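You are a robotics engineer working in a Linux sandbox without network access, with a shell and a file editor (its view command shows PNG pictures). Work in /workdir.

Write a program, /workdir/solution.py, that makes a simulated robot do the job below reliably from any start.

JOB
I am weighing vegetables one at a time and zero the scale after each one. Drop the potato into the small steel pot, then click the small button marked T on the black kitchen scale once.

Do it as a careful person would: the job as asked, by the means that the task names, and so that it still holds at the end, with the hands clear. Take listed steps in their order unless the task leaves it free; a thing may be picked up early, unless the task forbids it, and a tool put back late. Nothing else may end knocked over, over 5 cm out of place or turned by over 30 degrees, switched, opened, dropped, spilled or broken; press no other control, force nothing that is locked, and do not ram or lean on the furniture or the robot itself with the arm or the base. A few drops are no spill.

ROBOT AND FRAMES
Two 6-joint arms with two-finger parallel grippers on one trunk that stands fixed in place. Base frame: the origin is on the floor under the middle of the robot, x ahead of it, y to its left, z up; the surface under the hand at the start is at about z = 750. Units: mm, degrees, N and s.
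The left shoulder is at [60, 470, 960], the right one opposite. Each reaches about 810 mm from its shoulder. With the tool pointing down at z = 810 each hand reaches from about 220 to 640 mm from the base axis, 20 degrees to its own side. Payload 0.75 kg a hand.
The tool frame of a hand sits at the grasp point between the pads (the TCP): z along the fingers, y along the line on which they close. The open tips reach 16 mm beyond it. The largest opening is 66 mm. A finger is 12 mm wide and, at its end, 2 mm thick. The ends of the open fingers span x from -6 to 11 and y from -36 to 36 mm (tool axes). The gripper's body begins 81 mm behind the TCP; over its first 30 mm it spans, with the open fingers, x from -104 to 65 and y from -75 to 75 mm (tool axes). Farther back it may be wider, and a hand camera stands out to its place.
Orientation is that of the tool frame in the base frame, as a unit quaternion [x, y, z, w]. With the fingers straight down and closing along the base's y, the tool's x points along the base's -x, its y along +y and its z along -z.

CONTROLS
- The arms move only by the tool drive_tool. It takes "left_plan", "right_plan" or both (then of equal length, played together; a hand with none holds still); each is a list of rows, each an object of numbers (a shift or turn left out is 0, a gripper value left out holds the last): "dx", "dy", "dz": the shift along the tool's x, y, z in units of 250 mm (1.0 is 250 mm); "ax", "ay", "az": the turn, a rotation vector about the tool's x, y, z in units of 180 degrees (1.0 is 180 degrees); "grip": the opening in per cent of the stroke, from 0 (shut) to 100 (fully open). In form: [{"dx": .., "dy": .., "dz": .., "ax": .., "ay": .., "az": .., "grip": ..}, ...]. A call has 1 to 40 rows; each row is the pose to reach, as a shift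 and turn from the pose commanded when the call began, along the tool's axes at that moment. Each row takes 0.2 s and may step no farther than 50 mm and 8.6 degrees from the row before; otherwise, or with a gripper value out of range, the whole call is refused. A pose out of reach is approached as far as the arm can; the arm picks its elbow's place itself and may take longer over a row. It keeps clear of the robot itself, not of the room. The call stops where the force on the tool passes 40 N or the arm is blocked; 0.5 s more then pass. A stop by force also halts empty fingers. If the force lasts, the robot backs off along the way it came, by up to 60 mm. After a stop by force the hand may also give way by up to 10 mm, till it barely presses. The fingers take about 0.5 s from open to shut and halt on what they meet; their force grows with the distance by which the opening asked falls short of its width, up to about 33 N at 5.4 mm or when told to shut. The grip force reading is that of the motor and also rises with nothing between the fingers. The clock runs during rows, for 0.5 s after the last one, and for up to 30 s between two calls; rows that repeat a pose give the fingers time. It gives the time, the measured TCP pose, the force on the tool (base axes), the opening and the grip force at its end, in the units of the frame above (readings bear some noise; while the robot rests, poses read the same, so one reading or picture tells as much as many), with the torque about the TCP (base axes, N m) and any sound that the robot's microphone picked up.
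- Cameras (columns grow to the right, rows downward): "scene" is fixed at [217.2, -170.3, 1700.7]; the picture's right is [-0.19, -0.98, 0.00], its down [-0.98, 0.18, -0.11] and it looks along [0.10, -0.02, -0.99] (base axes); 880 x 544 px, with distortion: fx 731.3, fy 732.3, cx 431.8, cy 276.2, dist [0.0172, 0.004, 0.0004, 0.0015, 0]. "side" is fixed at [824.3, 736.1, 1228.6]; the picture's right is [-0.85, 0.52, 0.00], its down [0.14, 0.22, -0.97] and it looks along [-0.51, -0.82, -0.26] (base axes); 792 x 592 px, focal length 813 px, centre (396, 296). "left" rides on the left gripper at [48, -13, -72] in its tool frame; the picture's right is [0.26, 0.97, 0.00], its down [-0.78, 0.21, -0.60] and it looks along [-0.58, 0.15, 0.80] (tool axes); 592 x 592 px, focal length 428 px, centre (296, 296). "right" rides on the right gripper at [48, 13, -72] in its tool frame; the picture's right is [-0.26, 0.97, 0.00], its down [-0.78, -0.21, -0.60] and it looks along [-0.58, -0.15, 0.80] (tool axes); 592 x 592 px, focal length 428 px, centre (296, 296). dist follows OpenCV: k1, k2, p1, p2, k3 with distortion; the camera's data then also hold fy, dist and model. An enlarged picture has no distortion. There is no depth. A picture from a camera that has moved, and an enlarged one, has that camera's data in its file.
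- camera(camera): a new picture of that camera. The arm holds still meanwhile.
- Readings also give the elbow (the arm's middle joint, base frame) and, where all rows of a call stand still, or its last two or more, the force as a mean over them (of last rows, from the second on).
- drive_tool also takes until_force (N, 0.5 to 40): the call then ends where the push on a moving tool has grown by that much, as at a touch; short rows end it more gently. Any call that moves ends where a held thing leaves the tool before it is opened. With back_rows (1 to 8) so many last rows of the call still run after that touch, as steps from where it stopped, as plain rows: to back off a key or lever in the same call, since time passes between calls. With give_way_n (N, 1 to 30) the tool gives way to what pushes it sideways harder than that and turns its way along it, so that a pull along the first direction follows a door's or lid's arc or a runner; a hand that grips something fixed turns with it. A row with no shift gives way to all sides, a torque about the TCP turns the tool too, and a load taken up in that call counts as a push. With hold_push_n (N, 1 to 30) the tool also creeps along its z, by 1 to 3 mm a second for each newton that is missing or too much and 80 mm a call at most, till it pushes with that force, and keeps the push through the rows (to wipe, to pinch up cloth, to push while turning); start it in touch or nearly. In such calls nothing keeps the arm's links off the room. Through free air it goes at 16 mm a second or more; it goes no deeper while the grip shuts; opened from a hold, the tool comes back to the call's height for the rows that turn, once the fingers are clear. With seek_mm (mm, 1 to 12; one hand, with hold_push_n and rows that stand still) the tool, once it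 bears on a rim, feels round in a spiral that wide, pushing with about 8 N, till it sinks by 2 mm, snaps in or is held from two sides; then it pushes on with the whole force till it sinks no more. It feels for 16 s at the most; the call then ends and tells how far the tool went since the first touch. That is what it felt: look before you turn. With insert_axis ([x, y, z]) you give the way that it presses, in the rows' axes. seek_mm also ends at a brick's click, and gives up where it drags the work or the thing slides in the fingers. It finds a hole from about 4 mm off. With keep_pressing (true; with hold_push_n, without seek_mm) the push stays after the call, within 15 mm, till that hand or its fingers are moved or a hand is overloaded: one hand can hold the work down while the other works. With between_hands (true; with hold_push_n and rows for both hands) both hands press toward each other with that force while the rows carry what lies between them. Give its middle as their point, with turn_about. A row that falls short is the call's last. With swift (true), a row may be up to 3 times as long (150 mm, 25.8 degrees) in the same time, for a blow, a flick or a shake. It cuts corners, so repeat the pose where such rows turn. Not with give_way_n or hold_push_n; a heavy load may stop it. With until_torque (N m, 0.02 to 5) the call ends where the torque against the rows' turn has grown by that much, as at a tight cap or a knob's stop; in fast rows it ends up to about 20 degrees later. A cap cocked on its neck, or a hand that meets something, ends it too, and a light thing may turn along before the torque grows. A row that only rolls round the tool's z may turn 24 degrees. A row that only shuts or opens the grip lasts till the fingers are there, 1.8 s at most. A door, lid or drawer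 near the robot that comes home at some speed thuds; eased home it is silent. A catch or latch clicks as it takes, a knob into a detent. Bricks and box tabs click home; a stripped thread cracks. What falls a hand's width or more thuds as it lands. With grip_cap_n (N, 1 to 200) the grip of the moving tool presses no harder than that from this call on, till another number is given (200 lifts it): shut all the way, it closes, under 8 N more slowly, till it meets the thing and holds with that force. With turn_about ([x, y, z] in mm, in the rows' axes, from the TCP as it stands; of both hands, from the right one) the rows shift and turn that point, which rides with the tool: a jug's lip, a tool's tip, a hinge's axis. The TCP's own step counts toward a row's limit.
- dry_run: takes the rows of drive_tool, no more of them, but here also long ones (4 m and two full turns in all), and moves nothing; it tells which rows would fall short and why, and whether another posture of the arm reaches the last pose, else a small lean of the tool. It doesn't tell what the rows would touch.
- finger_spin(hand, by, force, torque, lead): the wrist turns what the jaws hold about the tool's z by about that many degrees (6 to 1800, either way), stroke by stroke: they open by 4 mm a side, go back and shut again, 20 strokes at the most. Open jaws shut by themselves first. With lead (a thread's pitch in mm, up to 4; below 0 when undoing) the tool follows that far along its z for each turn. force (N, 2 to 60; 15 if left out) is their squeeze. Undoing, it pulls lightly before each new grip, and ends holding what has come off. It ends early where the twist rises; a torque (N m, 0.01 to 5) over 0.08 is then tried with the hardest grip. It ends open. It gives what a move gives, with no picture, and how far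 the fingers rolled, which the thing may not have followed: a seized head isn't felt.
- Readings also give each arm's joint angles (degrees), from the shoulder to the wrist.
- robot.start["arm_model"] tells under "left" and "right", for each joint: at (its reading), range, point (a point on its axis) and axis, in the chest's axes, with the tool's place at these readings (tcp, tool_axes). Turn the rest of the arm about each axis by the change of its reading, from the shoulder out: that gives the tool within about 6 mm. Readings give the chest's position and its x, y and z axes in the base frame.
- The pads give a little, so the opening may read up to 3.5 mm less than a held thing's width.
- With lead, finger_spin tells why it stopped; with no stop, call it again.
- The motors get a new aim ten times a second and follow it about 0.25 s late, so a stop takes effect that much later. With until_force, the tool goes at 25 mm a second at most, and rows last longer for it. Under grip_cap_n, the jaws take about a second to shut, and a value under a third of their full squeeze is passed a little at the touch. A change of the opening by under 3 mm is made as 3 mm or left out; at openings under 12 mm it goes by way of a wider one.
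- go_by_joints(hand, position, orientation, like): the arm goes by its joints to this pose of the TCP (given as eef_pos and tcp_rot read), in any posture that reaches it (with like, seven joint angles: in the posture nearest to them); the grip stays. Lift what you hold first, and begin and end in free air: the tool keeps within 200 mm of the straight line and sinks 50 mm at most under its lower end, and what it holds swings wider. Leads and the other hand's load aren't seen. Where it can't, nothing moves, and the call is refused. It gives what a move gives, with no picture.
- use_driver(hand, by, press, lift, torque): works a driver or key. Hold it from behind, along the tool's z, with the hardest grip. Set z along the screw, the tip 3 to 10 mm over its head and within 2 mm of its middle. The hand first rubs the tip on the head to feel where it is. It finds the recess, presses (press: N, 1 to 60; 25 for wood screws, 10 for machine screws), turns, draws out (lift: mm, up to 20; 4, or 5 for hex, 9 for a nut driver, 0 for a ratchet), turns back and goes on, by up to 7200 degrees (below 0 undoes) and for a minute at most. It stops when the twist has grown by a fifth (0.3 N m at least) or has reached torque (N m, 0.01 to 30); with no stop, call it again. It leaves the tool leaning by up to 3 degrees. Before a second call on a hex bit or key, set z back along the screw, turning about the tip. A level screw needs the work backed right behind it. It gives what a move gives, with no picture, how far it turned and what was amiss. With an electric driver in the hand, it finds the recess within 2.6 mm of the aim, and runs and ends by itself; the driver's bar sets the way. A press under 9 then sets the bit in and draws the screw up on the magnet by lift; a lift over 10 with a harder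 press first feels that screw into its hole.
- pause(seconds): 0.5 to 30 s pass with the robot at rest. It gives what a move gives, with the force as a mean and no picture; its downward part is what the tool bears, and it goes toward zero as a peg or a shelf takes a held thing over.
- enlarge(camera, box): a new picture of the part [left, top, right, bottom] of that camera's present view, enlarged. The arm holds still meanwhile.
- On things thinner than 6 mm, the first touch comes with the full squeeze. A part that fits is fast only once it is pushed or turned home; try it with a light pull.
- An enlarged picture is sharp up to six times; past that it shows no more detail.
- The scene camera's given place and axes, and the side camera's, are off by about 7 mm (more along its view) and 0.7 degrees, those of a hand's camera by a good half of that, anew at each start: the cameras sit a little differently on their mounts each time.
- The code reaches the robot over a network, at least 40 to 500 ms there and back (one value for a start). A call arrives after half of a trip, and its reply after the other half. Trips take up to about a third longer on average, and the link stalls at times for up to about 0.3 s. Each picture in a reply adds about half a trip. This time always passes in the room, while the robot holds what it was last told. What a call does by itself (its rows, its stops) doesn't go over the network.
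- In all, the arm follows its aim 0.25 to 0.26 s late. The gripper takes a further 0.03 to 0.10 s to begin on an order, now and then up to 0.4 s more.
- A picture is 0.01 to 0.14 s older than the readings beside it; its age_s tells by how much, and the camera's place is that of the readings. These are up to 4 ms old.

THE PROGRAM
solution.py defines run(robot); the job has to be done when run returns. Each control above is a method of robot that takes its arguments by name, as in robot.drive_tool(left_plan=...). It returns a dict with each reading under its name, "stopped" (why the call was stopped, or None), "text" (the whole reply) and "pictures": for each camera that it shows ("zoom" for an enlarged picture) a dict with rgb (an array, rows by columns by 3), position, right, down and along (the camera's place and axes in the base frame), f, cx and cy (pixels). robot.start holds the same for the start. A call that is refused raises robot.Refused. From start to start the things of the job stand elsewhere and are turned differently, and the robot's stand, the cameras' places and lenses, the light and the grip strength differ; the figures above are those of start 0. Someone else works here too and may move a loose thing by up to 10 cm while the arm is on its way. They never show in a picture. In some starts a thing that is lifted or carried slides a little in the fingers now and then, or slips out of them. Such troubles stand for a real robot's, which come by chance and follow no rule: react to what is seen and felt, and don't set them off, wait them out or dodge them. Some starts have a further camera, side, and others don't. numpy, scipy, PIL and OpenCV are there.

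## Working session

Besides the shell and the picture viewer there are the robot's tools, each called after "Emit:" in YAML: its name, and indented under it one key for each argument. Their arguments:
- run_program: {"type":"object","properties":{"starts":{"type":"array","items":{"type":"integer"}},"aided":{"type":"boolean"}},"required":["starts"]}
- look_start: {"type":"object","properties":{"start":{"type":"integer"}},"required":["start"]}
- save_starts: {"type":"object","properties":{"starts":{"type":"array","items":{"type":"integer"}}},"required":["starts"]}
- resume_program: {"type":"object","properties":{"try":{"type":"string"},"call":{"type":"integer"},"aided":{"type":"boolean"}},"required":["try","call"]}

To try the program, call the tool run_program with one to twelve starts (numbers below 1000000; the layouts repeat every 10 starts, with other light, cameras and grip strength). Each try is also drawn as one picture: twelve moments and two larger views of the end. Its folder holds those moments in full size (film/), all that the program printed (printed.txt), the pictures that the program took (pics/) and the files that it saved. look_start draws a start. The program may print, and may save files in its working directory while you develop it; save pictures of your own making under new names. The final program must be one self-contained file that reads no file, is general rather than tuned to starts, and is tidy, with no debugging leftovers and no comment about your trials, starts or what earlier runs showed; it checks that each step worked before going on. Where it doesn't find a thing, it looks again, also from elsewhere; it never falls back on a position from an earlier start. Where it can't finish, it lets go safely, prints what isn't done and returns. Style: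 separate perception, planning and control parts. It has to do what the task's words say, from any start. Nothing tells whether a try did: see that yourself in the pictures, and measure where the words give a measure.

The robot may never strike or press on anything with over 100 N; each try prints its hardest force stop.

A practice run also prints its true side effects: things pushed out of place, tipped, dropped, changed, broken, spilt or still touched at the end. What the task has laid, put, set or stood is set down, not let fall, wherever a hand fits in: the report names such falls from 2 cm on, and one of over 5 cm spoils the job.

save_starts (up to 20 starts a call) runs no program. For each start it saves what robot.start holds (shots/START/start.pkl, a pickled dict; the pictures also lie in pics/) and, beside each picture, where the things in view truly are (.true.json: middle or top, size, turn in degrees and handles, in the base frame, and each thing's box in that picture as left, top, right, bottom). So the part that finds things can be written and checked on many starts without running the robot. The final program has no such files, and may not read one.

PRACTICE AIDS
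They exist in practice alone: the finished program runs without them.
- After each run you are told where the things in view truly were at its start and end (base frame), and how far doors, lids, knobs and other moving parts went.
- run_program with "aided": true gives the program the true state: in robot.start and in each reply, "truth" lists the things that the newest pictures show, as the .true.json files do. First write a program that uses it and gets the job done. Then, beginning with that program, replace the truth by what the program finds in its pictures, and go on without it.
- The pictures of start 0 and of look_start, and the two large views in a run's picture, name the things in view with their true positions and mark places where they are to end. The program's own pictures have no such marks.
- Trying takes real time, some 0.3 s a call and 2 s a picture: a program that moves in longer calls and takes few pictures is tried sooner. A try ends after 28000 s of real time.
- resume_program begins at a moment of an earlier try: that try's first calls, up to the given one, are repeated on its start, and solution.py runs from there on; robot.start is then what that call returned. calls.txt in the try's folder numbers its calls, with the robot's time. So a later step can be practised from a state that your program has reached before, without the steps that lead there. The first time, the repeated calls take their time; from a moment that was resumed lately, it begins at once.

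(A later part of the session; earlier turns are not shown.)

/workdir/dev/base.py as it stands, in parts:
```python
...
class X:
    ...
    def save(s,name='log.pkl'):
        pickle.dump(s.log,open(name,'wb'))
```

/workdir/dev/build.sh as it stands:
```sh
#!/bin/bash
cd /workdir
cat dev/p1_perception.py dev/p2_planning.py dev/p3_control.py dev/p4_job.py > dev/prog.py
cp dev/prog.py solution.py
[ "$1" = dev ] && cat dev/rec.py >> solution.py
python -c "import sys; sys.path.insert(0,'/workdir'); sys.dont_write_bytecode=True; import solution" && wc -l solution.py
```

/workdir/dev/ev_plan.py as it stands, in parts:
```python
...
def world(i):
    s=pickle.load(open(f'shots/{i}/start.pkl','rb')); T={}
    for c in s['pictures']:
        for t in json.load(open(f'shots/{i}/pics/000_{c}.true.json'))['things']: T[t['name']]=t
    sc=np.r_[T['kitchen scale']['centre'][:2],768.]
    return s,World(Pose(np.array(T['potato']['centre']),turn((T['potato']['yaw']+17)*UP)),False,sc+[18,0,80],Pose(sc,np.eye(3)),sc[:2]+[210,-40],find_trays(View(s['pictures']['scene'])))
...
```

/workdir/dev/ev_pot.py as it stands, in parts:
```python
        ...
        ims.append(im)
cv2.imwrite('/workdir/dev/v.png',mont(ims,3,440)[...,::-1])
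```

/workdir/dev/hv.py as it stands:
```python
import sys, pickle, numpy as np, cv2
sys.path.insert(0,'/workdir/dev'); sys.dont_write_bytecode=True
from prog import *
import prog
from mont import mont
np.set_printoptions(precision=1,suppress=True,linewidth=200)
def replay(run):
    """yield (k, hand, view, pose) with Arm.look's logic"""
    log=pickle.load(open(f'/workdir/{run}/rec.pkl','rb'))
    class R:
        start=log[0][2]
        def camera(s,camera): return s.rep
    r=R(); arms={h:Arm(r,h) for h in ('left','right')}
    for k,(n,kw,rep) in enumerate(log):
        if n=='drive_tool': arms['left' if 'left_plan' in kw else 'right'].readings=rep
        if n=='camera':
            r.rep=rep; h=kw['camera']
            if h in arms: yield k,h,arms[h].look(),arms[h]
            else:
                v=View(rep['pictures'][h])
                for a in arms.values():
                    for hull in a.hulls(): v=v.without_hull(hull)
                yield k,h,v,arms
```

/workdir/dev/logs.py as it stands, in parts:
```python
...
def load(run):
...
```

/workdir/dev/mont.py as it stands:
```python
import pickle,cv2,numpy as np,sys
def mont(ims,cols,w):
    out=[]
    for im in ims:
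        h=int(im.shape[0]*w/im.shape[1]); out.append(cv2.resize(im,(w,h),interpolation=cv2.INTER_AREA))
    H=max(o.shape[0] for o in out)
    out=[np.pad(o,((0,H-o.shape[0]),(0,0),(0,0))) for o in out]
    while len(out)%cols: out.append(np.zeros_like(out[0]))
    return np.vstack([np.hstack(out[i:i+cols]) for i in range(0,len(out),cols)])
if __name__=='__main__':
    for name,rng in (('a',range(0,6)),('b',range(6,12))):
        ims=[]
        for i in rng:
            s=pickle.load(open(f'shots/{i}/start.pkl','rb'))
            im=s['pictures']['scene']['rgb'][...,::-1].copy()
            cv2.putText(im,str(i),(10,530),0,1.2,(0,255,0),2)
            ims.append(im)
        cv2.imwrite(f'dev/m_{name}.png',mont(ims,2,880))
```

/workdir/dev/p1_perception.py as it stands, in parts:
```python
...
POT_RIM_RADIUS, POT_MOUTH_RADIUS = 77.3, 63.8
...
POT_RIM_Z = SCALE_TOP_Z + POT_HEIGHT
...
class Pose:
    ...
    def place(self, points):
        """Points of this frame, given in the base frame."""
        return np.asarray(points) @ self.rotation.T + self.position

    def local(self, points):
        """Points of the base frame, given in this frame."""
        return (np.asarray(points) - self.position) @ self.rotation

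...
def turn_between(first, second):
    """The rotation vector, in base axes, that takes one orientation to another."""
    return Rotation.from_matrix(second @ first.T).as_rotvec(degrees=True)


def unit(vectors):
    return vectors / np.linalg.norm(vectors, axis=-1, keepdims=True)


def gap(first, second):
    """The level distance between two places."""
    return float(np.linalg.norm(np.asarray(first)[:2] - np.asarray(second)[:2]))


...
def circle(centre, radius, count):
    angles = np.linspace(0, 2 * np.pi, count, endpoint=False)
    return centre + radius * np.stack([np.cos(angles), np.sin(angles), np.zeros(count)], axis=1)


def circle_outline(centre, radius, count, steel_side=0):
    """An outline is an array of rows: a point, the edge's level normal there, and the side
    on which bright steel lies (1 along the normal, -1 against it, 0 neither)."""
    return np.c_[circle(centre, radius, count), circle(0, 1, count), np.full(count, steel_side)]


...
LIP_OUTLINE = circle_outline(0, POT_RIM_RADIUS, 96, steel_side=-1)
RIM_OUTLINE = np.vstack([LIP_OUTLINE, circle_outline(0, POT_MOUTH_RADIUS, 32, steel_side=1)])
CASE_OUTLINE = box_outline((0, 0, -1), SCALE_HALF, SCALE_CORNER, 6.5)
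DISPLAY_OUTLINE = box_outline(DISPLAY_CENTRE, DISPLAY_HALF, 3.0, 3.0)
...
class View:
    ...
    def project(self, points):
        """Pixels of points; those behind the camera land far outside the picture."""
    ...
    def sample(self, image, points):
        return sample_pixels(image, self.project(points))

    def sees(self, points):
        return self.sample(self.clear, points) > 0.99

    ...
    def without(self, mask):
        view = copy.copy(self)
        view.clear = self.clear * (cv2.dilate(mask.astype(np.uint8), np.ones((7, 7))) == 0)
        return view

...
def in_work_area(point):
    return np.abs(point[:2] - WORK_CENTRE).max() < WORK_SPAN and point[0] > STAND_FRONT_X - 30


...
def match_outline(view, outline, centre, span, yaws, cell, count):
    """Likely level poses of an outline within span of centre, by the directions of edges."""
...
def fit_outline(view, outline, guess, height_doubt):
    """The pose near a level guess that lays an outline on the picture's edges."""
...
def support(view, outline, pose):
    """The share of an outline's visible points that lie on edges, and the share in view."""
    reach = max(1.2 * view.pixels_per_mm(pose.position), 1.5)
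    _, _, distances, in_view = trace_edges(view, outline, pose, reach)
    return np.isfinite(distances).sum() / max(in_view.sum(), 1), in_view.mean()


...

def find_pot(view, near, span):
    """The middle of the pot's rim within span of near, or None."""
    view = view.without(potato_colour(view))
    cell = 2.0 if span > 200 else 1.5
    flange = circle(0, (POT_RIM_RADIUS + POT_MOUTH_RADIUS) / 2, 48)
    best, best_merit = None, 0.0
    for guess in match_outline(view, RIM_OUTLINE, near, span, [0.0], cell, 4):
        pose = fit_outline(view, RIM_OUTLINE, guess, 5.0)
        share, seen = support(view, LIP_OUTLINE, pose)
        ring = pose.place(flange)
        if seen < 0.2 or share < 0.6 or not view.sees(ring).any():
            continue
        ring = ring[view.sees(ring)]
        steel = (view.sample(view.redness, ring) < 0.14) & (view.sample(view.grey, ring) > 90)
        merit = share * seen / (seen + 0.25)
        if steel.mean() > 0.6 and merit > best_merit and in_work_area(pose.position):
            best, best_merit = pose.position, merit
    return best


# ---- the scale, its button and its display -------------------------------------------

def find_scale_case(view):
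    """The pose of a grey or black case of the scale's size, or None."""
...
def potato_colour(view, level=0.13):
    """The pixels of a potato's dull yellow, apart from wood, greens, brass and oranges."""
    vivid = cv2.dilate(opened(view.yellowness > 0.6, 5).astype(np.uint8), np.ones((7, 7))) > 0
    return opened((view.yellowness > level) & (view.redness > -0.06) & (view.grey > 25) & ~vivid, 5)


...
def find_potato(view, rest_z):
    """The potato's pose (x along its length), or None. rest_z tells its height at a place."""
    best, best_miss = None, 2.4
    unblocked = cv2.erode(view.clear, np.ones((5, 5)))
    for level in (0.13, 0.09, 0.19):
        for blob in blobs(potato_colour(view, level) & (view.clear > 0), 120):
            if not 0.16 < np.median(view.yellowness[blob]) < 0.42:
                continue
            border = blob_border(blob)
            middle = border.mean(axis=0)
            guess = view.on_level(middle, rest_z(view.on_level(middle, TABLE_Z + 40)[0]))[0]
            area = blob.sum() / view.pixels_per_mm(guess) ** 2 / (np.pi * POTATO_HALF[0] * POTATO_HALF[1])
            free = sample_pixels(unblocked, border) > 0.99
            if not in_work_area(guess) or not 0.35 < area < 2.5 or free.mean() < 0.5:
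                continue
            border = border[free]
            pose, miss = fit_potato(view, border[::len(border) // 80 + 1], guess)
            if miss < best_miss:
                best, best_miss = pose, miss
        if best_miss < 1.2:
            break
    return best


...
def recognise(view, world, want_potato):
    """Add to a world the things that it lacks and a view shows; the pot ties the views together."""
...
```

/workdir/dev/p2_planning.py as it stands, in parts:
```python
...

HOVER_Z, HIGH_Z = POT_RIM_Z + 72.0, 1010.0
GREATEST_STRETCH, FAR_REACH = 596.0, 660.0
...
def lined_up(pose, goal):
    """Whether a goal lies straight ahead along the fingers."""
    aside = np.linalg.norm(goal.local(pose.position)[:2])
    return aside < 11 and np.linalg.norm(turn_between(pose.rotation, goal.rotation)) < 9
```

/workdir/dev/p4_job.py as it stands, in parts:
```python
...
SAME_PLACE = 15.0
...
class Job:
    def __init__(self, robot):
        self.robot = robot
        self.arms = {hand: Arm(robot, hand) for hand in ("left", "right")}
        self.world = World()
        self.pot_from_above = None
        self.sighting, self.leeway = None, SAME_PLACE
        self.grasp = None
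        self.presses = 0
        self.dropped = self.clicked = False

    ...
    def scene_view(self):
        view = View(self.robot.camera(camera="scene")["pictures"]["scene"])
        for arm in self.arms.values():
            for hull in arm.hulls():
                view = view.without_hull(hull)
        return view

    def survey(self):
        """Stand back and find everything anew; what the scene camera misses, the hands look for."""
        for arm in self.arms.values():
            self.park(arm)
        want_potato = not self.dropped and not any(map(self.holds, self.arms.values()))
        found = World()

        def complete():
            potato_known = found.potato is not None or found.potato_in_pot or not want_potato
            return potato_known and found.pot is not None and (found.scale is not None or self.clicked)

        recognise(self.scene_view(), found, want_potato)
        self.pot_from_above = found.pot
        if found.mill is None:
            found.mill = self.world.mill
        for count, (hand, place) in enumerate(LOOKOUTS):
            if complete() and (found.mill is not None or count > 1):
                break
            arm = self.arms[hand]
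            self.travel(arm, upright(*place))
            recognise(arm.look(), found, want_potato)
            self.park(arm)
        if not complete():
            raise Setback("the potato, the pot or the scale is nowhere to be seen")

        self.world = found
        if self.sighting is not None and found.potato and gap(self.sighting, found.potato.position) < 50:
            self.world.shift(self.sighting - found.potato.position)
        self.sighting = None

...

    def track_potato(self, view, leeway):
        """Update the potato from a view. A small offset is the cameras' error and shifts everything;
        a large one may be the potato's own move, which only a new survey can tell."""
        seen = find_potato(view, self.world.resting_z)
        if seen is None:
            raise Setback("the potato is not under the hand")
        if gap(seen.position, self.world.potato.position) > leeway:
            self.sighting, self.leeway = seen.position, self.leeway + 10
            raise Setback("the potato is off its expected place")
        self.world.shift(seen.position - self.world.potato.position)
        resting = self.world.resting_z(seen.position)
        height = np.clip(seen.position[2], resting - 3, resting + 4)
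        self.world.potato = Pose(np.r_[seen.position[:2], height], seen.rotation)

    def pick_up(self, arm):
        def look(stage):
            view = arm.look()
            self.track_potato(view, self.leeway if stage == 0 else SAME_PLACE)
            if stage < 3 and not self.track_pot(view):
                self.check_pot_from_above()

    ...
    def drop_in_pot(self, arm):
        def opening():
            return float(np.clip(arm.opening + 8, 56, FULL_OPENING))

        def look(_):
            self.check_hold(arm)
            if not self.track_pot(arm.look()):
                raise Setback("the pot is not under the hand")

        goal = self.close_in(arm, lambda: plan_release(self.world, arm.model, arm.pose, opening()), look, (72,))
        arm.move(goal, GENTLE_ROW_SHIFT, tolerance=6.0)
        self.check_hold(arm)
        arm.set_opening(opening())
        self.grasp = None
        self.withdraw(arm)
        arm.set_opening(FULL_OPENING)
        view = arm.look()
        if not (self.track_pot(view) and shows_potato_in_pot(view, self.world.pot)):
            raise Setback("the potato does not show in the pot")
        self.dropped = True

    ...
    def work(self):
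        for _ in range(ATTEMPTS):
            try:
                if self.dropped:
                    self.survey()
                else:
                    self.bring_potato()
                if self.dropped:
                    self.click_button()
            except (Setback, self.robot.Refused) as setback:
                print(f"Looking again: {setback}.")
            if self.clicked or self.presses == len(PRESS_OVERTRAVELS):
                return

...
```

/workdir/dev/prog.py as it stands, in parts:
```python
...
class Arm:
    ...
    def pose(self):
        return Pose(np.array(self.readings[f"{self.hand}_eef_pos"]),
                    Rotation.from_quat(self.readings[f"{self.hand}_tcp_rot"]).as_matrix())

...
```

```bash
cd /workdir; cat > dev/t.py <<'EOF'
from hv import *
ims=[]
log=pickle.load(open('runs/008_start31/rec.pkl','rb'))
for k,h,view,arm in replay('runs/008_start31'):
    if k in (3,6):
        im=np.ascontiguousarray(log[k][2]['pictures'][h]['rgb']).copy(); im[view.clear==0]//=2
        p=find_pot(view,np.array([380,-110,848.]),130); print(p, support(view,LIP_OUTLINE,Pose(p,np.eye(3))))
        for q in view.project(p+RIM_OUTLINE[:,:3]): cv2.circle(im,tuple(np.round(q).astype(int)),1,(255,0,0),-1)
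        ims.append(im)
    if k>6: break
log=pickle.load(open('runs/008_start32/rec.pkl','rb'))
for k,h,view,arm in replay('runs/008_start32'):
    im=np.ascontiguousarray(log[k][2]['pictures'][h]['rgb']).copy(); im[view.clear==0]//=2
    im2=im.copy(); im2[potato_colour(view)]=(255,0,255)
    cv2.circle(im,tuple(np.round(view.project(np.array([831,180,772.]))).astype(int)),25,(255,0,0),1)
    ims+= [im,im2]; break
cv2.imwrite('dev/v.png',np.vstack([np.hstack(ims[:2]),np.hstack(ims[2:])])[...,::-1])
EOF
python dev/t.py
```

```text
[ 381.7 -112.3  850.5] (np.float64(1.0), np.float64(1.0))
[311.9 -62.8 848. ] (np.float64(0.65), np.float64(0.20833333333333334))
```

View /workdir/dev/v.png

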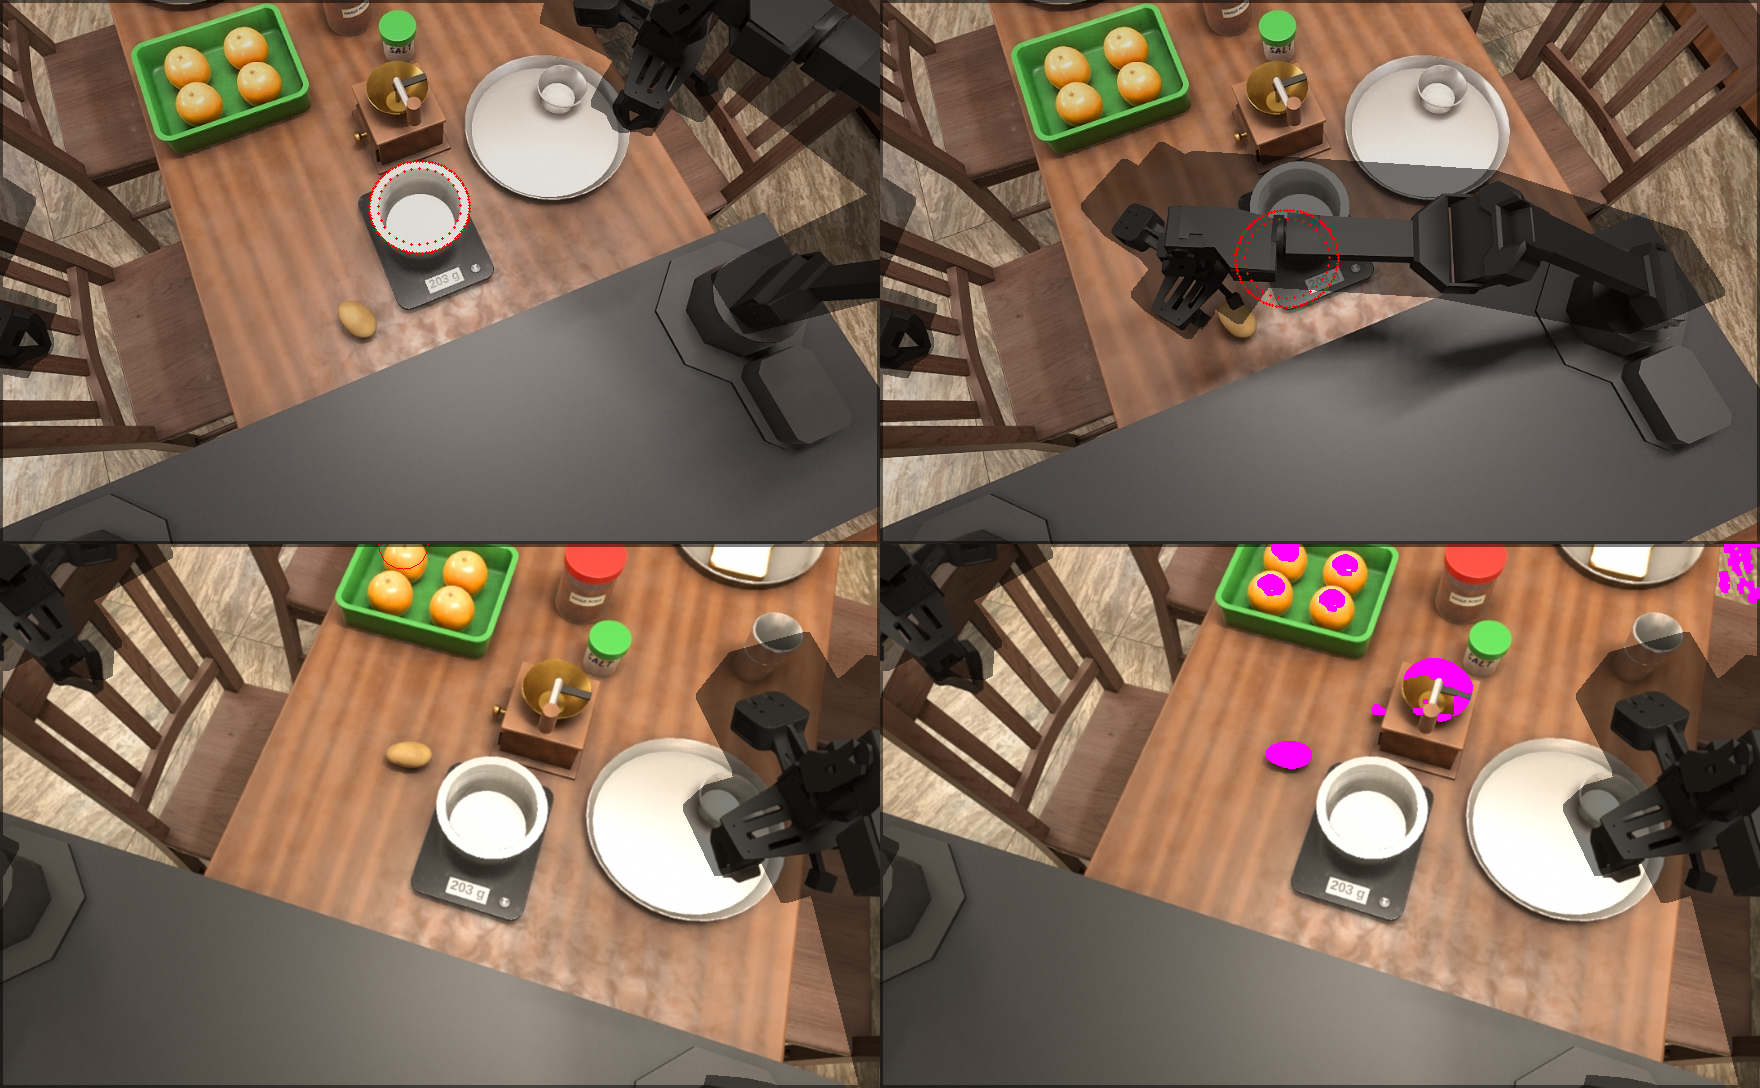

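```bash
cd /workdir; cat > dev/ev_pot2.py <<'EOF'
from hv import *
import glob,re
SC={0:(420,-160),8:(420,-160),1:(370,-110),2:(370,-110),3:(370,-110),4:(420,-60),5:(470,-160),6:(420,-110),7:(420,-110),9:(420,-110)}
rows=[]
for run in sorted(glob.glob('runs/00[78]_*')):
    n=int(run.split('start')[1]); near=np.r_[np.array(SC[n%10])+[18,0],848.]
    if n==32: near[:2]+=[27,-13]
    for k,h,view,arm in replay(run):
        if k>70: break
        view=view.without(potato_colour(view))
        gs=[Pose(near+[4,-3,0],np.eye(3))]+match_outline(view, RIM_OUTLINE, near, 130, [0.0], 1.5, 4)
        for j,g in enumerate(gs):
            p=fit_outline(view,RIM_OUTLINE,g,5.0)
            sh,se=support(view,LIP_OUTLINE,p); sh2,se2=support(view,RIM_OUTLINE[96:],p)
            ring=p.place(circle(0,70.5,48)); ring=ring[view.sees(ring)]
            st=((view.sample(view.redness, ring) < 0.14) & (view.sample(view.grey, ring) > 90)).mean() if len(ring) else 0
            rows.append((n,k,h=='scene',j,gap(p.position,near),sh,se,sh2,se2,st,0 if h=='scene' else arm.pose.position[2],0 if h=='scene' else arm.opening))
np.save('dev/potstats.npy',np.array(rows,float))
EOF
time python dev/ev_pot2.py; cat > dev/t.py <<'EOF'
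import numpy as np
np.set_printoptions(precision=2,suppress=True,linewidth=200,threshold=100000)
r=np.load('dev/potstats.npy')
ok=(r[:,5]>0.5)&(r[:,6]>0.08)&(r[:,9]>0.6)
print('false'); print(r[ok&(r[:,4]>np.where(r[:,2]>0,38,25))])
print('true, low vis'); print(r[ok&(r[:,4]<25)&(r[:,6]<0.3)&(r[:,3]<=1)&(r[:,2]==0)])
EOF
python dev/t.py | head -150
```

```text
false
[[ 22.    10.     0.     2.    34.93   0.62   0.22   0.33   0.09   1.   913.7   66.  ]
 [ 22.    13.     0.     2.    66.77   0.52   0.22   0.     0.09   0.78 845.7   66.  ]
 [ 23.    43.     0.     1.   106.42   0.7    0.1    0.     0.03   0.71 824.6    0.  ]
 [ 23.    43.     0.     4.   134.23   0.56   0.09   0.     0.     1.   824.6    0.  ]
 [ 23.    48.     0.     1.    25.5    0.58   0.88   0.48   0.97   0.67 921.1   66.  ]
 [ 27.    47.     0.     4.    48.32   0.55   0.11   0.5    0.06   0.86 896.7   48.8 ]
 [ 24.    30.     0.     4.   124.74   0.6    0.1    0.25   0.12   1.   925.6   50.8 ]
 [ 28.     6.     0.     2.   119.76   0.87   0.16   0.     0.     1.   920.2   65.9 ]
 [ 28.    33.     0.     3.   136.16   0.62   0.08   0.33   0.09   1.   899.    51.5 ]
 [ 29.    17.     0.     4.    42.27   0.62   0.14   0.     0.16   0.71 913.3   47.5 ]
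 [ 31.     6.     1.     1.    89.32   0.65   0.21   0.17   0.19   0.7    0.     0.  ]
 [ 31.     6.     1.     4.    89.76   0.65   0.21   0.17   0.19   0.78   0.     0.  ]
 [ 31.    13.     1.     1.    88.2    0.52   0.22   0.17   0.19   0.8    0.     0.  ]
 [ 31.    13.     1.     4.    88.67   0.57   0.22   0.17   0.19   0.8    0.     0.  ]
 [ 31.    19.     1.     1.    88.21   0.55   0.21   0.17   0.19   0.78   0.     0.  ]
 [ 31.    19.     1.     2.    88.1    0.55   0.21   0.33   0.19   0.78   0.     0.  ]
 [ 32.     3.     1.     1.    54.47   1.     1.     0.78   1.     1.     0.     0.  ]
 [ 32.     3.     1.     2.    54.45   1.     1.     0.78   1.     1.     0.     0.  ]
 [ 32.     4.     1.     1.    54.52   1.     1.     0.81   1.     1.     0.     0.  ]
 [ 32.     4.     1.     2.    54.49   1.     1.     0.81   1.     1.     0.     0.  ]
 [ 32.     5.     1.     1.    54.51   1.     1.     0.81   1.     1.     0.     0.  ]
 [ 32.     5.     1.     2.    54.52   1.     1.     0.81   1.     1.     0.     0.  ]
 [ 32.     6.     1.     1.    54.63   1.     1.     0.84   1.     1.     0.     0.  ]
 [ 32.     6.     1.     2.    54.57   1.     1.     0.81   1.     1.     0.     0.  ]
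 [ 32.    13.     0.     1.    26.28   0.55   0.42   0.33   0.38   1.   917.3   66.  ]
 [ 32.    50.     1.     2.    82.24   0.58   0.25   0.     0.19   1.     0.     0.  ]
 [ 32.    50.     1.     4.    86.87   0.6    0.21   0.     0.06   1.     0.     0.  ]
 [ 33.    27.     0.     3.   116.03   0.7    0.1    0.     0.12   1.   901.9   53.9 ]
 [ 33.    32.     0.     3.   120.72   0.55   0.11   0.4    0.16   1.   921.3   66.1 ]
 [ 33.    42.     1.     4.    58.32   0.65   0.18   0.     0.16   1.     0.     0.  ]
 [  5.    70.     0.     2.    32.24   0.64   0.26   0.33   0.19   0.67 916.1   65.9 ]]
true, low vis
[[ 22.    46.     0.     0.     7.25   1.     0.26   0.9    0.31   1.   919.    49.4 ]
 [ 22.    46.     0.     1.     7.2    1.     0.26   0.9    0.31   1.   919.    49.4 ]
 [ 23.    10.     0.     1.    14.83   0.94   0.19   1.     0.22   1.   917.5   66.  ]
 [ 23.    14.     0.     1.    12.49   1.     0.12   1.     0.09   1.   913.    66.  ]
 [ 23.    27.     0.     0.    11.32   1.     0.28   0.6    0.31   1.   921.5   52.2 ]
 [ 23.    27.     0.     1.    11.22   1.     0.28   0.6    0.31   1.   921.5   52.2 ]
 [ 25.     5.     0.     1.    13.33   1.     0.18   0.     0.     1.   916.8   65.9 ]
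 [ 25.    10.     0.     1.    13.79   1.     0.19   0.     0.     1.   916.2   65.9 ]
 [ 25.    15.     0.     0.    15.42   0.6    0.21   0.33   0.09   0.62 916.5   65.9 ]
 [ 25.    15.     0.     1.    10.62   1.     0.2    0.5    0.06   1.   916.5   65.9 ]
 [ 25.    20.     0.     1.    13.85   1.     0.19   0.     0.03   1.   914.6   65.9 ]
 [ 25.    25.     0.     1.     6.41   1.     0.21   1.     0.12   1.   915.9   65.9 ]
 [ 25.    30.     0.     1.     6.08   1.     0.21   1.     0.12   1.   918.4   65.9 ]
 [ 25.    35.     0.     0.     7.7    0.52   0.22   0.     0.12   0.67 919.5   65.9 ]
 [ 25.    35.     0.     1.     7.94   1.     0.2    1.     0.12   1.   919.5   65.9 ]
 [ 25.    39.     0.     0.    13.76   0.53   0.18   0.     0.     0.83 915.    65.9 ]
 [ 25.    39.     0.     1.    14.99   1.     0.17   0.     0.     1.   915.    65.9 ]
 [ 25.    44.     0.     0.    12.9    0.52   0.22   0.5    0.12   0.67 916.4   65.9 ]
 [ 25.    44.     0.     1.     7.34   1.     0.21   1.     0.12   1.   916.4   65.9 ]
 [ 25.    49.     0.     1.    15.31   1.     0.17   0.     0.     1.   914.5   65.9 ]
 [ 25.    54.     0.     1.     8.74   1.     0.2    1.     0.09   1.   916.4   65.9 ]
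 [ 25.    59.     0.     0.    13.33   0.57   0.22   0.5    0.12   0.67 916.4   65.9 ]
 [ 25.    59.     0.     1.     8.     1.     0.2    1.     0.12   1.   916.4   65.9 ]
 [ 25.    64.     0.     1.    10.19   1.     0.18   1.     0.06   1.   918.8   65.9 ]
 [ 25.    69.     0.     1.    15.22   1.     0.19   0.     0.     1.   915.2   65.9 ]
 [ 27.    42.     0.     0.     9.55   0.95   0.21   0.4    0.31   1.   921.    48.8 ]
 [ 27.    42.     0.     1.     9.58   0.95   0.21   0.4    0.31   1.   921.    48.8 ]
 [ 27.    45.     0.     0.     9.53   0.96   0.26   0.71   0.22   1.   920.3   48.8 ]
 [ 27.    45.     0.     1.     9.48   1.     0.25   0.71   0.22   1.   920.3   48.8 ]
 [ 27.    47.     0.     0.     7.41   1.     0.24   0.71   0.22   1.   896.7   48.8 ]
 [ 27.    47.     0.     1.     7.45   1.     0.24   0.71   0.22   1.   896.7   48.8 ]
 [ 25.     5.     0.     1.    14.59   1.     0.17   0.     0.     1.   916.7   65.9 ]
 [ 25.    10.     0.     1.     4.6    1.     0.15   0.     0.     1.   915.6   65.9 ]
 [ 25.    13.     0.     1.    12.48   1.     0.22   1.     0.09   1.   920.4   65.9 ]
 [ 25.    18.     0.     0.    16.12   0.64   0.23   0.25   0.12   0.67 915.9   65.9 ]
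 [ 25.    18.     0.     1.    13.73   1.     0.22   1.     0.12   1.   915.9   65.9 ]
 [ 25.    20.     0.     1.     4.99   1.     0.1    0.     0.     1.   924.    65.9 ]
 [ 25.    23.     0.     1.    13.24   1.     0.21   1.     0.09   1.   915.5   65.9 ]
 [ 25.    28.     0.     1.    11.56   1.     0.21   1.     0.09   1.   916.    65.9 ]
 [ 25.    31.     0.     1.     9.34   1.     0.23   0.5    0.25   1.   919.9   65.9 ]
 [ 25.    33.     0.     1.     7.2    1.     0.23   0.38   0.25   1.   914.5   65.9 ]
 [ 25.    38.     0.     1.    14.89   1.     0.17   0.     0.     1.   912.5   65.9 ]
 [ 25.    41.     0.     0.     4.92   1.     0.12   0.     0.     1.   921.5   65.9 ]
 [ 25.    41.     0.     1.     5.01   1.     0.12   0.     0.     1.   921.5   65.9 ]
 [ 25.    44.     0.     1.    13.48   1.     0.23   1.     0.12   1.   914.4   65.9 ]
 [ 25.    47.     0.     1.    10.87   0.91   0.24   0.56   0.28   1.   920.1   65.9 ]
 [ 25.    49.     0.     1.     8.87   1.     0.2    0.33   0.19   1.   919.9   65.9 ]
 [ 25.    52.     0.     1.     8.87   1.     0.22   0.     0.22   1.   915.    65.9 ]
 [ 26.    26.     0.     0.     2.76   1.     0.23   0.57   0.22   1.   921.1   48.4 ]
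 [ 26.    26.     0.     1.     2.72   1.     0.23   0.5    0.25   1.   921.1   48.4 ]
 [ 26.    29.     0.     0.     3.46   1.     0.12   0.75   0.25   1.   897.8   48.4 ]
 [ 26.    29.     0.     1.     3.41   1.     0.12   0.75   0.25   1.   897.8   48.4 ]
 [ 26.    34.     0.     0.     2.51   1.     0.26   0.7    0.31   1.   913.6   47.6 ]
 [ 26.    34.     0.     1.     2.54   1.     0.26   0.7    0.31   1.   913.6   47.6 ]
 [ 26.    36.     0.     0.     3.16   0.96   0.25   0.57   0.22   1.   919.6   47.6 ]
 [ 26.    36.     0.     1.     3.14   1.     0.25   0.57   0.22   1.   919.6   47.6 ]
 [ 26.    38.     0.     0.     4.15   1.     0.11   0.89   0.28   1.   899.9   47.6 ]
 [ 26.    38.     0.     1.     4.12   1.     0.11   0.89   0.28   1.   899.9   47.6 ]
 [ 26.    43.     0.     0.     2.29   1.     0.28   0.64   0.34   1.   912.3   47.6 ]
 [ 26.    43.     0.     1.     2.29   1.     0.28   0.64   0.34   1.   912.3   47.6 ]
 [ 26.    45.     0.     0.     2.69   1.     0.24   0.67   0.28   1.   920.7   47.6 ]
 [ 26.    45.     0.     1.     2.69   1.     0.24   0.67   0.28   1.   920.7   47.6 ]
 [ 26.    47.     0.     0.     3.95   1.     0.14   1.     0.28   1.   900.2   47.6 ]
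 [ 26.    47.     0.     1.     4.06   1.     0.14   1.     0.28   1.   900.2   47.6 ]
 [ 26.    52.     0.     0.     2.28   1.     0.25   0.7    0.31   1.   917.8   47.6 ]
 [ 26.    52.     0.     1.     2.26   1.     0.26   0.6    0.31   1.   917.8   47.6 ]
 [ 26.    54.     0.     0.     2.8    1.     0.24   0.67   0.28   1.   919.4   47.6 ]
 [ 26.    54.     0.     1.     2.75   1.     0.24   0.67   0.28   1.   919.4   47.6 ]
 [ 26.    56.     0.     0.     4.27   1.     0.11   1.     0.28   1.   900.6   47.6 ]
 [ 26.    56.     0.     1.     4.07   1.     0.11   1.     0.28   1.   900.6   47.6 ]
 [ 26.    62.     0.     0.     2.27   1.     0.26   0.7    0.31   1.   916.    47.6 ]
 [ 26.    62.     0.     1.     2.27   1.     0.26   0.7    0.31   1.   916.    47.6 ]
 [ 26.    64.     0.     0.     3.16   1.     0.25   0.62   0.25   1.   926.    47.6 ]
 [ 26.    64.     0.     1.     3.19   1.     0.25   0.62   0.25   1.   926.    47.6 ]
 [ 26.    66.     0.     0.     3.89   1.     0.12   1.     0.25   1.   899.4   47.6 ]
 [ 26.    66.     0.     1.     3.99   1.     0.14   1.     0.25   1.   899.4   47.6 ]
 [ 28.    33.     0.     0.     5.62   0.6    0.26   0.2    0.31   0.73 899.    51.5 ]
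 [ 28.    33.     0.     1.     5.77   1.     0.21   0.91   0.34   1.   899.    51.5 ]
 [ 29.    17.     0.     0.     3.18   0.87   0.24   0.6    0.31   1.   913.3   47.5 ]
 [ 29.    17.     0.     1.     3.07   0.88   0.25   0.6    0.31   1.   913.3   47.5 ]
 [ 29.    20.     0.     0.     1.78   0.89   0.09   1.     0.25   1.   890.6   47.5 ]
 [ 29.    20.     0.     1.    16.79   0.81   0.17   0.8    0.16   0.89 890.6   47.5 ]
 [ 29.    26.     0.     0.     3.37   1.     0.19   0.6    0.31   1.   916.7   47.5 ]
 [ 29.    26.     0.     1.     3.37   1.     0.19   0.6    0.31   1.   916.7   47.5 ]
 [ 29.    30.     0.     0.     3.32   0.95   0.21   0.6    0.31   1.   914.3   47.5 ]
 [ 29.    30.     0.     1.     3.25   0.95   0.21   0.6    0.31   1.   914.3   47.5 ]
 [ 29.    32.     0.     0.     2.44   0.7    0.1    0.89   0.28   0.89 890.1   47.5 ]
 [ 29.    37.     0.     0.     3.49   1.     0.22   0.6    0.31   1.   915.    47.5 ]
 [ 29.    37.     0.     1.     3.48   1.     0.22   0.6    0.31   1.   915.    47.5 ]
 [ 29.    39.     0.     0.     2.15   0.7    0.1    0.9    0.31   1.   892.4   47.5 ]
 [ 29.    44.     0.     0.     3.74   1.     0.19   0.6    0.31   1.   915.2   47.5 ]
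 [ 29.    44.     0.     1.     3.72   1.     0.19   0.6    0.31   1.   915.2   47.5 ]
 [ 29.    48.     0.     0.     3.35   1.     0.18   0.64   0.34   1.   913.1   47.5 ]
 [ 29.    48.     0.     1.     3.31   1.     0.18   0.64   0.34   1.   913.1   47.5 ]
 [ 29.    52.     0.     0.     3.51   1.     0.18   0.6    0.31   1.   913.4   47.5 ]
 [ 29.    52.     0.     1.     3.58   1.     0.18   0.6    0.31   1.   913.4   47.5 ]
 [ 29.    56.     0.     0.     3.54   1.     0.2    0.6    0.31   1.   915.9   47.5 ]
 [ 29.    56.     0.     1.     3.53   1.     0.2    0.6    0.31   1.   915.9   47.5 ]
 [ 29.    60.     0.     0.     3.53   1.     0.2    0.6    0.31   1.   914.5   47.5 ]
 [ 29.    60.     0.     1.     3.45   1.     0.2    0.5    0.31   1.   914.5   47.5 ]
 [ 29.    64.     0.     0.     3.51   1.     0.19   0.6    0.31   1.   913.5   47.5 ]
 [ 29.    64.     0.     1.     3.48   1.     0.19   0.6    0.31   1.   913.5   47.5 ]
 [ 29.    68.     0.     0.     3.43   1.     0.19   0.6    0.31   1.   913.8   47.5 ]
 [ 29.    68.     0.     1.     3.5    0.94   0.19   0.6    0.31   1.   913.8   47.5 ]
 [ 30.     8.     0.     1.    15.84   1.     0.2    0.91   0.34   1.   912.7   66.  ]
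 [ 32.    59.     0.     1.     6.33   0.96   0.28   0.62   0.41   0.94 898.4   48.9 ]
 [ 33.     6.     0.     1.    13.07   1.     0.1    0.     0.     1.   916.8   66.1 ]
 [ 33.    10.     0.     1.    11.18   1.     0.11   1.     0.06   1.   912.8   66.1 ]
 [  5.     5.     0.     1.     5.45   1.     0.17   0.     0.     1.   915.6   65.9 ]
 [  5.     9.     0.     0.    18.69   0.7    0.21   0.33   0.09   1.   913.7   65.9 ]
 [  5.     9.     0.     1.    14.28   1.     0.21   0.5    0.06   1.   913.7   65.9 ]
 [  5.    11.     0.     0.     6.77   1.     0.19   1.     0.09   1.   919.9   65.9 ]
 [  5.    11.     0.     1.     7.08   1.     0.19   1.     0.09   1.   919.9   65.9 ]
 [  5.    14.     0.     1.    13.03   1.     0.21   1.     0.19   1.   915.5   65.9 ]
 [  5.    16.     0.     0.     6.25   1.     0.19   1.     0.12   1.   924.7   65.9 ]
 [  5.    16.     0.     1.     6.35   1.     0.19   1.     0.12   1.   924.7   65.9 ]
 [  5.    19.     0.     1.    12.02   1.     0.25   1.     0.16   1.   915.    65.9 ]
real	0m34.019s
user	0m32.172s
sys	0m2.100s
```

```bash
cd /workdir; python - <<'EOF'
import re
def sub(path, old, new):
    s=open(path).read(); assert s.count(old)==1,(path,old,s.count(old)); open(path,'w').write(s.replace(old,new))
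P1,P2,P4='dev/p1_perception.py','dev/p2_planning.py','dev/p4_job.py'
sub(P1,'''RIM_OUTLINE = np.vstack([LIP_OUTLINE, circle_outline(0, POT_MOUTH_RADIUS, 32, steel_side=1)])
''','''MOUTH_OUTLINE = circle_outline(0, POT_MOUTH_RADIUS, 32, steel_side=1)
RIM_OUTLINE = np.vstack([LIP_OUTLINE, MOUTH_OUTLINE])
''')
s=open(P1).read()
a=s.index('def find_pot(view'); b=s.index('# ---- the scale, its button')
s=s[:a]+'''def find_pot(view, near, span):
    """The middle of the pot's rim within span of near, or None.

    A short piece of the rim will do only if it lies where the pot is expected.
    """
    view = view.without(potato_colour(view))
    guesses = match_outline(view, RIM_OUTLINE, near, span, [0.0], 2.0 if span > 200 else 1.5, 4)
    best, best_merit = None, 0.0
    for guess in guesses + [Pose(near, np.eye(3))]:
        pose = fit_outline(view, RIM_OUTLINE, guess, 5.0)
        share, seen = support(view, LIP_OUTLINE, pose)
        evidence = share * seen + np.prod(support(view, MOUTH_OUTLINE, pose))
        enough = evidence > (0.15 if gap(pose.position, near) < 20 else 0.3) and share > 0.85 - 0.25 * seen
        flange = pose.place(circle(0, (POT_RIM_RADIUS + POT_MOUTH_RADIUS) / 2, 48))
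        steel = (view.sample(view.redness, flange) < 0.14) & (view.sample(view.grey, flange) > 90)
        shown = view.sees(flange)
        if enough and (steel & shown).sum() > 0.6 * shown.sum() and in_work_area(pose.position):
            if share * evidence > best_merit:
                best, best_merit = pose.position, share * evidence
    return best


'''+s[b:]
open(P1,'w').write(s)
sub(P1,'''            if not 0.16 < np.median(view.yellowness[blob]) < 0.42:
                continue
''','''            around = (cv2.dilate(blob.astype(np.uint8), np.ones((13, 13))) > 0) & ~blob
            if not max(np.median(view.yellowness[around]), 0.16) < np.median(view.yellowness[blob]) < 0.42:
                continue
''')
sub(P2,'HOVER_Z, HIGH_Z = POT_RIM_Z + 72.0, 1010.0','HOVER_Z, HIGH_Z = POT_RIM_Z + 85.0, 1010.0')
sub(P2,'''    """Whether a goal lies straight ahead along the fingers."""
    aside = np.linalg.norm(goal.local(pose.position)[:2])
    return aside < 11 and np.linalg.norm(turn_between(pose.rotation, goal.rotation)) < 9''','''    """Whether a goal lies straight ahead along the fingers, the more exactly the nearer it is."""
    offset = goal.local(pose.position)
    ahead = np.linalg.norm(offset[:2]) < max(11.0, 3 - 0.1 * offset[2])
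    return ahead and np.linalg.norm(turn_between(pose.rotation, goal.rotation)) < 9''')
sub(P4,'''    def track_potato(self, view, leeway):''','''    def track_potato(self, view):''')
sub(P4,'''        if gap(seen.position, self.world.potato.position) > leeway:''','''        if gap(seen.position, self.world.potato.position) > self.leeway:''')
sub(P4,'''        self.world.potato = Pose(np.r_[seen.position[:2], height], seen.rotation)
''','''        end_on = abs(unit(self.world.potato.local(view.position))[0]) > 0.45
        self.world.potato = Pose(np.r_[seen.position[:2], height], (self.world.potato if end_on else seen).rotation)
''')
sub(P4,'self.track_potato(view, self.leeway if stage == 0 else SAME_PLACE)','self.track_potato(view)')
sub(P4,'look, (72,))','look, (80,))')
sub(P4,'''        self.presses = 0
''','''        self.setbacks = []
        self.presses = 0
''')
sub(P4,'''        """Stand back and find everything anew; what the scene camera misses, the hands look for."""''','''        """Stand back and find everything anew; what the scene camera misses, the hands look for.

        After the same setback twice, they also look for the potato themselves.
        """''')
sub(P4,'''        recognise(self.scene_view(), found, want_potato)
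''','''        stuck = len(self.setbacks) > 1 and self.setbacks[-1] == self.setbacks[-2]
        recognise(self.scene_view(), found, want_potato and not stuck)
''')
sub(P4,'''                print(f"Looking again: {setback}.")
''','''                self.setbacks.append(str(setback))
                print(f"Looking again: {setback}.")
''')
EOF
dev/build.sh dev; python dev/ev_scene.py 0 1 2 3 4 5 6 7 8 9 10 11 12 13 14 15 16 17 18 19
cat > dev/t.py <<'EOF'
from hv import *
for run,ks in (('008_start32',(3,4,5)),('008_start29',(17,20,26,30,32,39)),('008_start26',(26,29,38)),('008_start31',(6,13,19))):
    for k,h,view,arm in replay('runs/'+run):
        if k>max(ks): break
        if k in ks:
            if run.endswith('32'): print(run,k,find_potato(view,lambda p:772.).position)
            else: print(run,k,find_pot(view,np.array([381,-112,848.]) if h=='scene' else np.array([441,-114,848.]),130))
EOF
python dev/t.py
```

```text
1420 solution.py
0 pot (array([12.1, -9.9,  8.5]), array([10., 10.])) scale (array([ 14.9, -10.6]), np.float64(0.0)) potato (array([ 14.7, -10.1,  -0. ]), 15) mill [-2.1 -3.9] t 0.1 0.5
1 pot (array([-23.8,  23.6,  -3.5]), array([10. ,  7.2])) scale (array([-27.8,  23. ]), np.float64(-0.0)) potato (array([-23.5,  21.7,  -0. ]), 18) mill [-30.2  23.4] t 0.1 0.5
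2 pot (array([-2.1,  0. , -0.6]), array([10., 10.])) scale (array([-0.1, -0. ]), np.float64(1.0)) potato (array([-4.8, -0.5, -0.1]), 18) mill [-0.9  2.6] t 0.1 0.5
3 pot (array([ -2.6, -10.1,  -0.2]), array([10. ,  7.2])) scale (array([ -1.2, -11. ]), np.float64(-0.4)) potato (array([ -5.3, -12.1,  -0.1]), 18) mill [ 3.1 -8. ] t 0.1 0.5
4 pot (array([13.7,  3.6,  3. ]), array([8.1, 7.7])) scale (array([25.1,  4.5]), np.float64(-0.3)) potato (array([15.5,  6.4, -0. ]), 15) mill None t 0.1 0.5
5 pot (array([-7.9,  5.9,  8.6]), array([ 8.4, 10. ])) scale (array([-7.7,  7.7]), np.float64(-0.0)) potato (array([-4.3,  8.1, -0. ]), 14) mill [-3.1  5.8] t 0.1 0.5
6 pot (array([11.9,  6.9,  1.1]), array([10. ,  4.9])) scale None potato (array([13.4,  7.4,  0. ]), 20) mill [14.5  7.3] t 0.1 0.5
7 pot (array([16.9,  9.2,  3.8]), array([9.7, 6.6])) scale None potato (array([17.6, 11.9,  0.1]), 22) mill [23.1  9. ] t 0.1 0.5
8 pot (array([-7.1, 18.7, -8.1]), array([10., 10.])) scale (array([-5.3, 18.9]), np.float64(1.2)) potato (array([-10.7,  16.7,   0. ]), 23) mill [-11.8  19.1] t 0.1 0.5
9 pot (array([-11.8,   8.6,  -1.1]), array([9.7, 7.6])) scale (array([-16.4,   9.8]), np.float64(0.6)) potato (array([-11.7,   9. ,   0. ]), 19) mill [-12.4  10. ] t 0.1 0.5
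10 pot (array([-11. ,  -1.2,  -0.9]), array([10. ,  6.7])) scale (array([-8.6, -1.3]), np.float64(-0.6)) potato (array([-9.1, -1.7, -0.1]), 14) mill [-12.2  -1.4] t 0.1 0.5
11 pot (array([8.1, 5.9, 3.7]), array([10. ,  5.8])) scale None potato (array([7.1, 8.3, 0.1]), 21) mill [13.9  3.9] t 0.1 0.5
12 pot (array([-5.8,  7.9, -2.4]), array([10., 10.])) scale (array([-12.5,   8.2]), np.float64(-0.2)) potato (array([-8.1,  7. , -0. ]), 15) mill [-7.7  8.9] t 0.1 0.5
13 pot (array([ -0.5, -15.5,  -0.4]), array([10. ,  6.8])) scale None potato (array([ -3.4, -17.7,  -0. ]), 21) mill [  0.7 -12.7] t 0.1 0.5
14 pot (array([ 5. , -8. ,  6.8]), array([10., 10.])) scale (array([  0.8, -11. ]), np.float64(-0.1)) potato None mill [ 12.  -11.7] t 0.1 0.5
15 pot (array([ 1.5,  6.5, -2.1]), array([ 7., 10.])) scale (array([1.8, 5.5]), np.float64(-0.8)) potato (array([ 2.5,  5.1, -0.1]), 18) mill [5.2 9.2] t 0.1 0.5
16 pot (array([-4.6, -7.4, -4.8]), array([ 8.4, 10. ])) scale (array([-3.9, -8. ]), np.float64(0.3)) potato (array([-3. , -9.5, -0.1]), 13) mill None t 0.1 0.5
17 pot (array([-0.6,  5.2,  5.1]), array([ 7.6, 10. ])) scale (array([-0.2,  4.8]), np.float64(0.3)) potato (array([-2.4,  8.3,  0. ]), 25) mill [2.7 6.4] t 0.1 0.5
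18 pot (array([-3.3, -9.6, -1.5]), array([10., 10.])) scale (array([ -0.9, -10.4]), np.float64(-0.3)) potato (array([ -5.4, -10.5,  -0. ]), 20) mill [-2.7 -8. ] t 0.1 0.5
19 pot (array([-11.5,   8.2,  -0.3]), array([10. ,  4.9])) scale None potato (array([-7.8,  9.1, -0. ]), 20) mill [-9.   0.5] t 0.1 0.5
008_start32 3 [438.1  34.9 771.9]
008_start32 4 [438.1  35.  771.9]
008_start32 5 [438.2  35.  771.9]
008_start29 17 [ 439.8 -112.9  847.4]
008_start29 20 [ 439.3 -111.2  848.9]
008_start29 26 [ 440.5 -112.4  848.1]
008_start29 30 [ 440.4 -112.4  848.1]
008_start29 32 None
008_start29 39 None
008_start26 26 [ 439.5 -112.4  847.3]
008_start26 29 [ 440.2 -112.2  847.3]
008_start26 38 [ 435.9 -113.5  849. ]
008_start31 6 None
008_start31 13 None
008_start31 19 None
```

```bash
cd /workdir; sed -i 's/look, (80,))/look, (90,))/' dev/p4_job.py; dev/build.sh dev
```

```text
1420 solution.py
```

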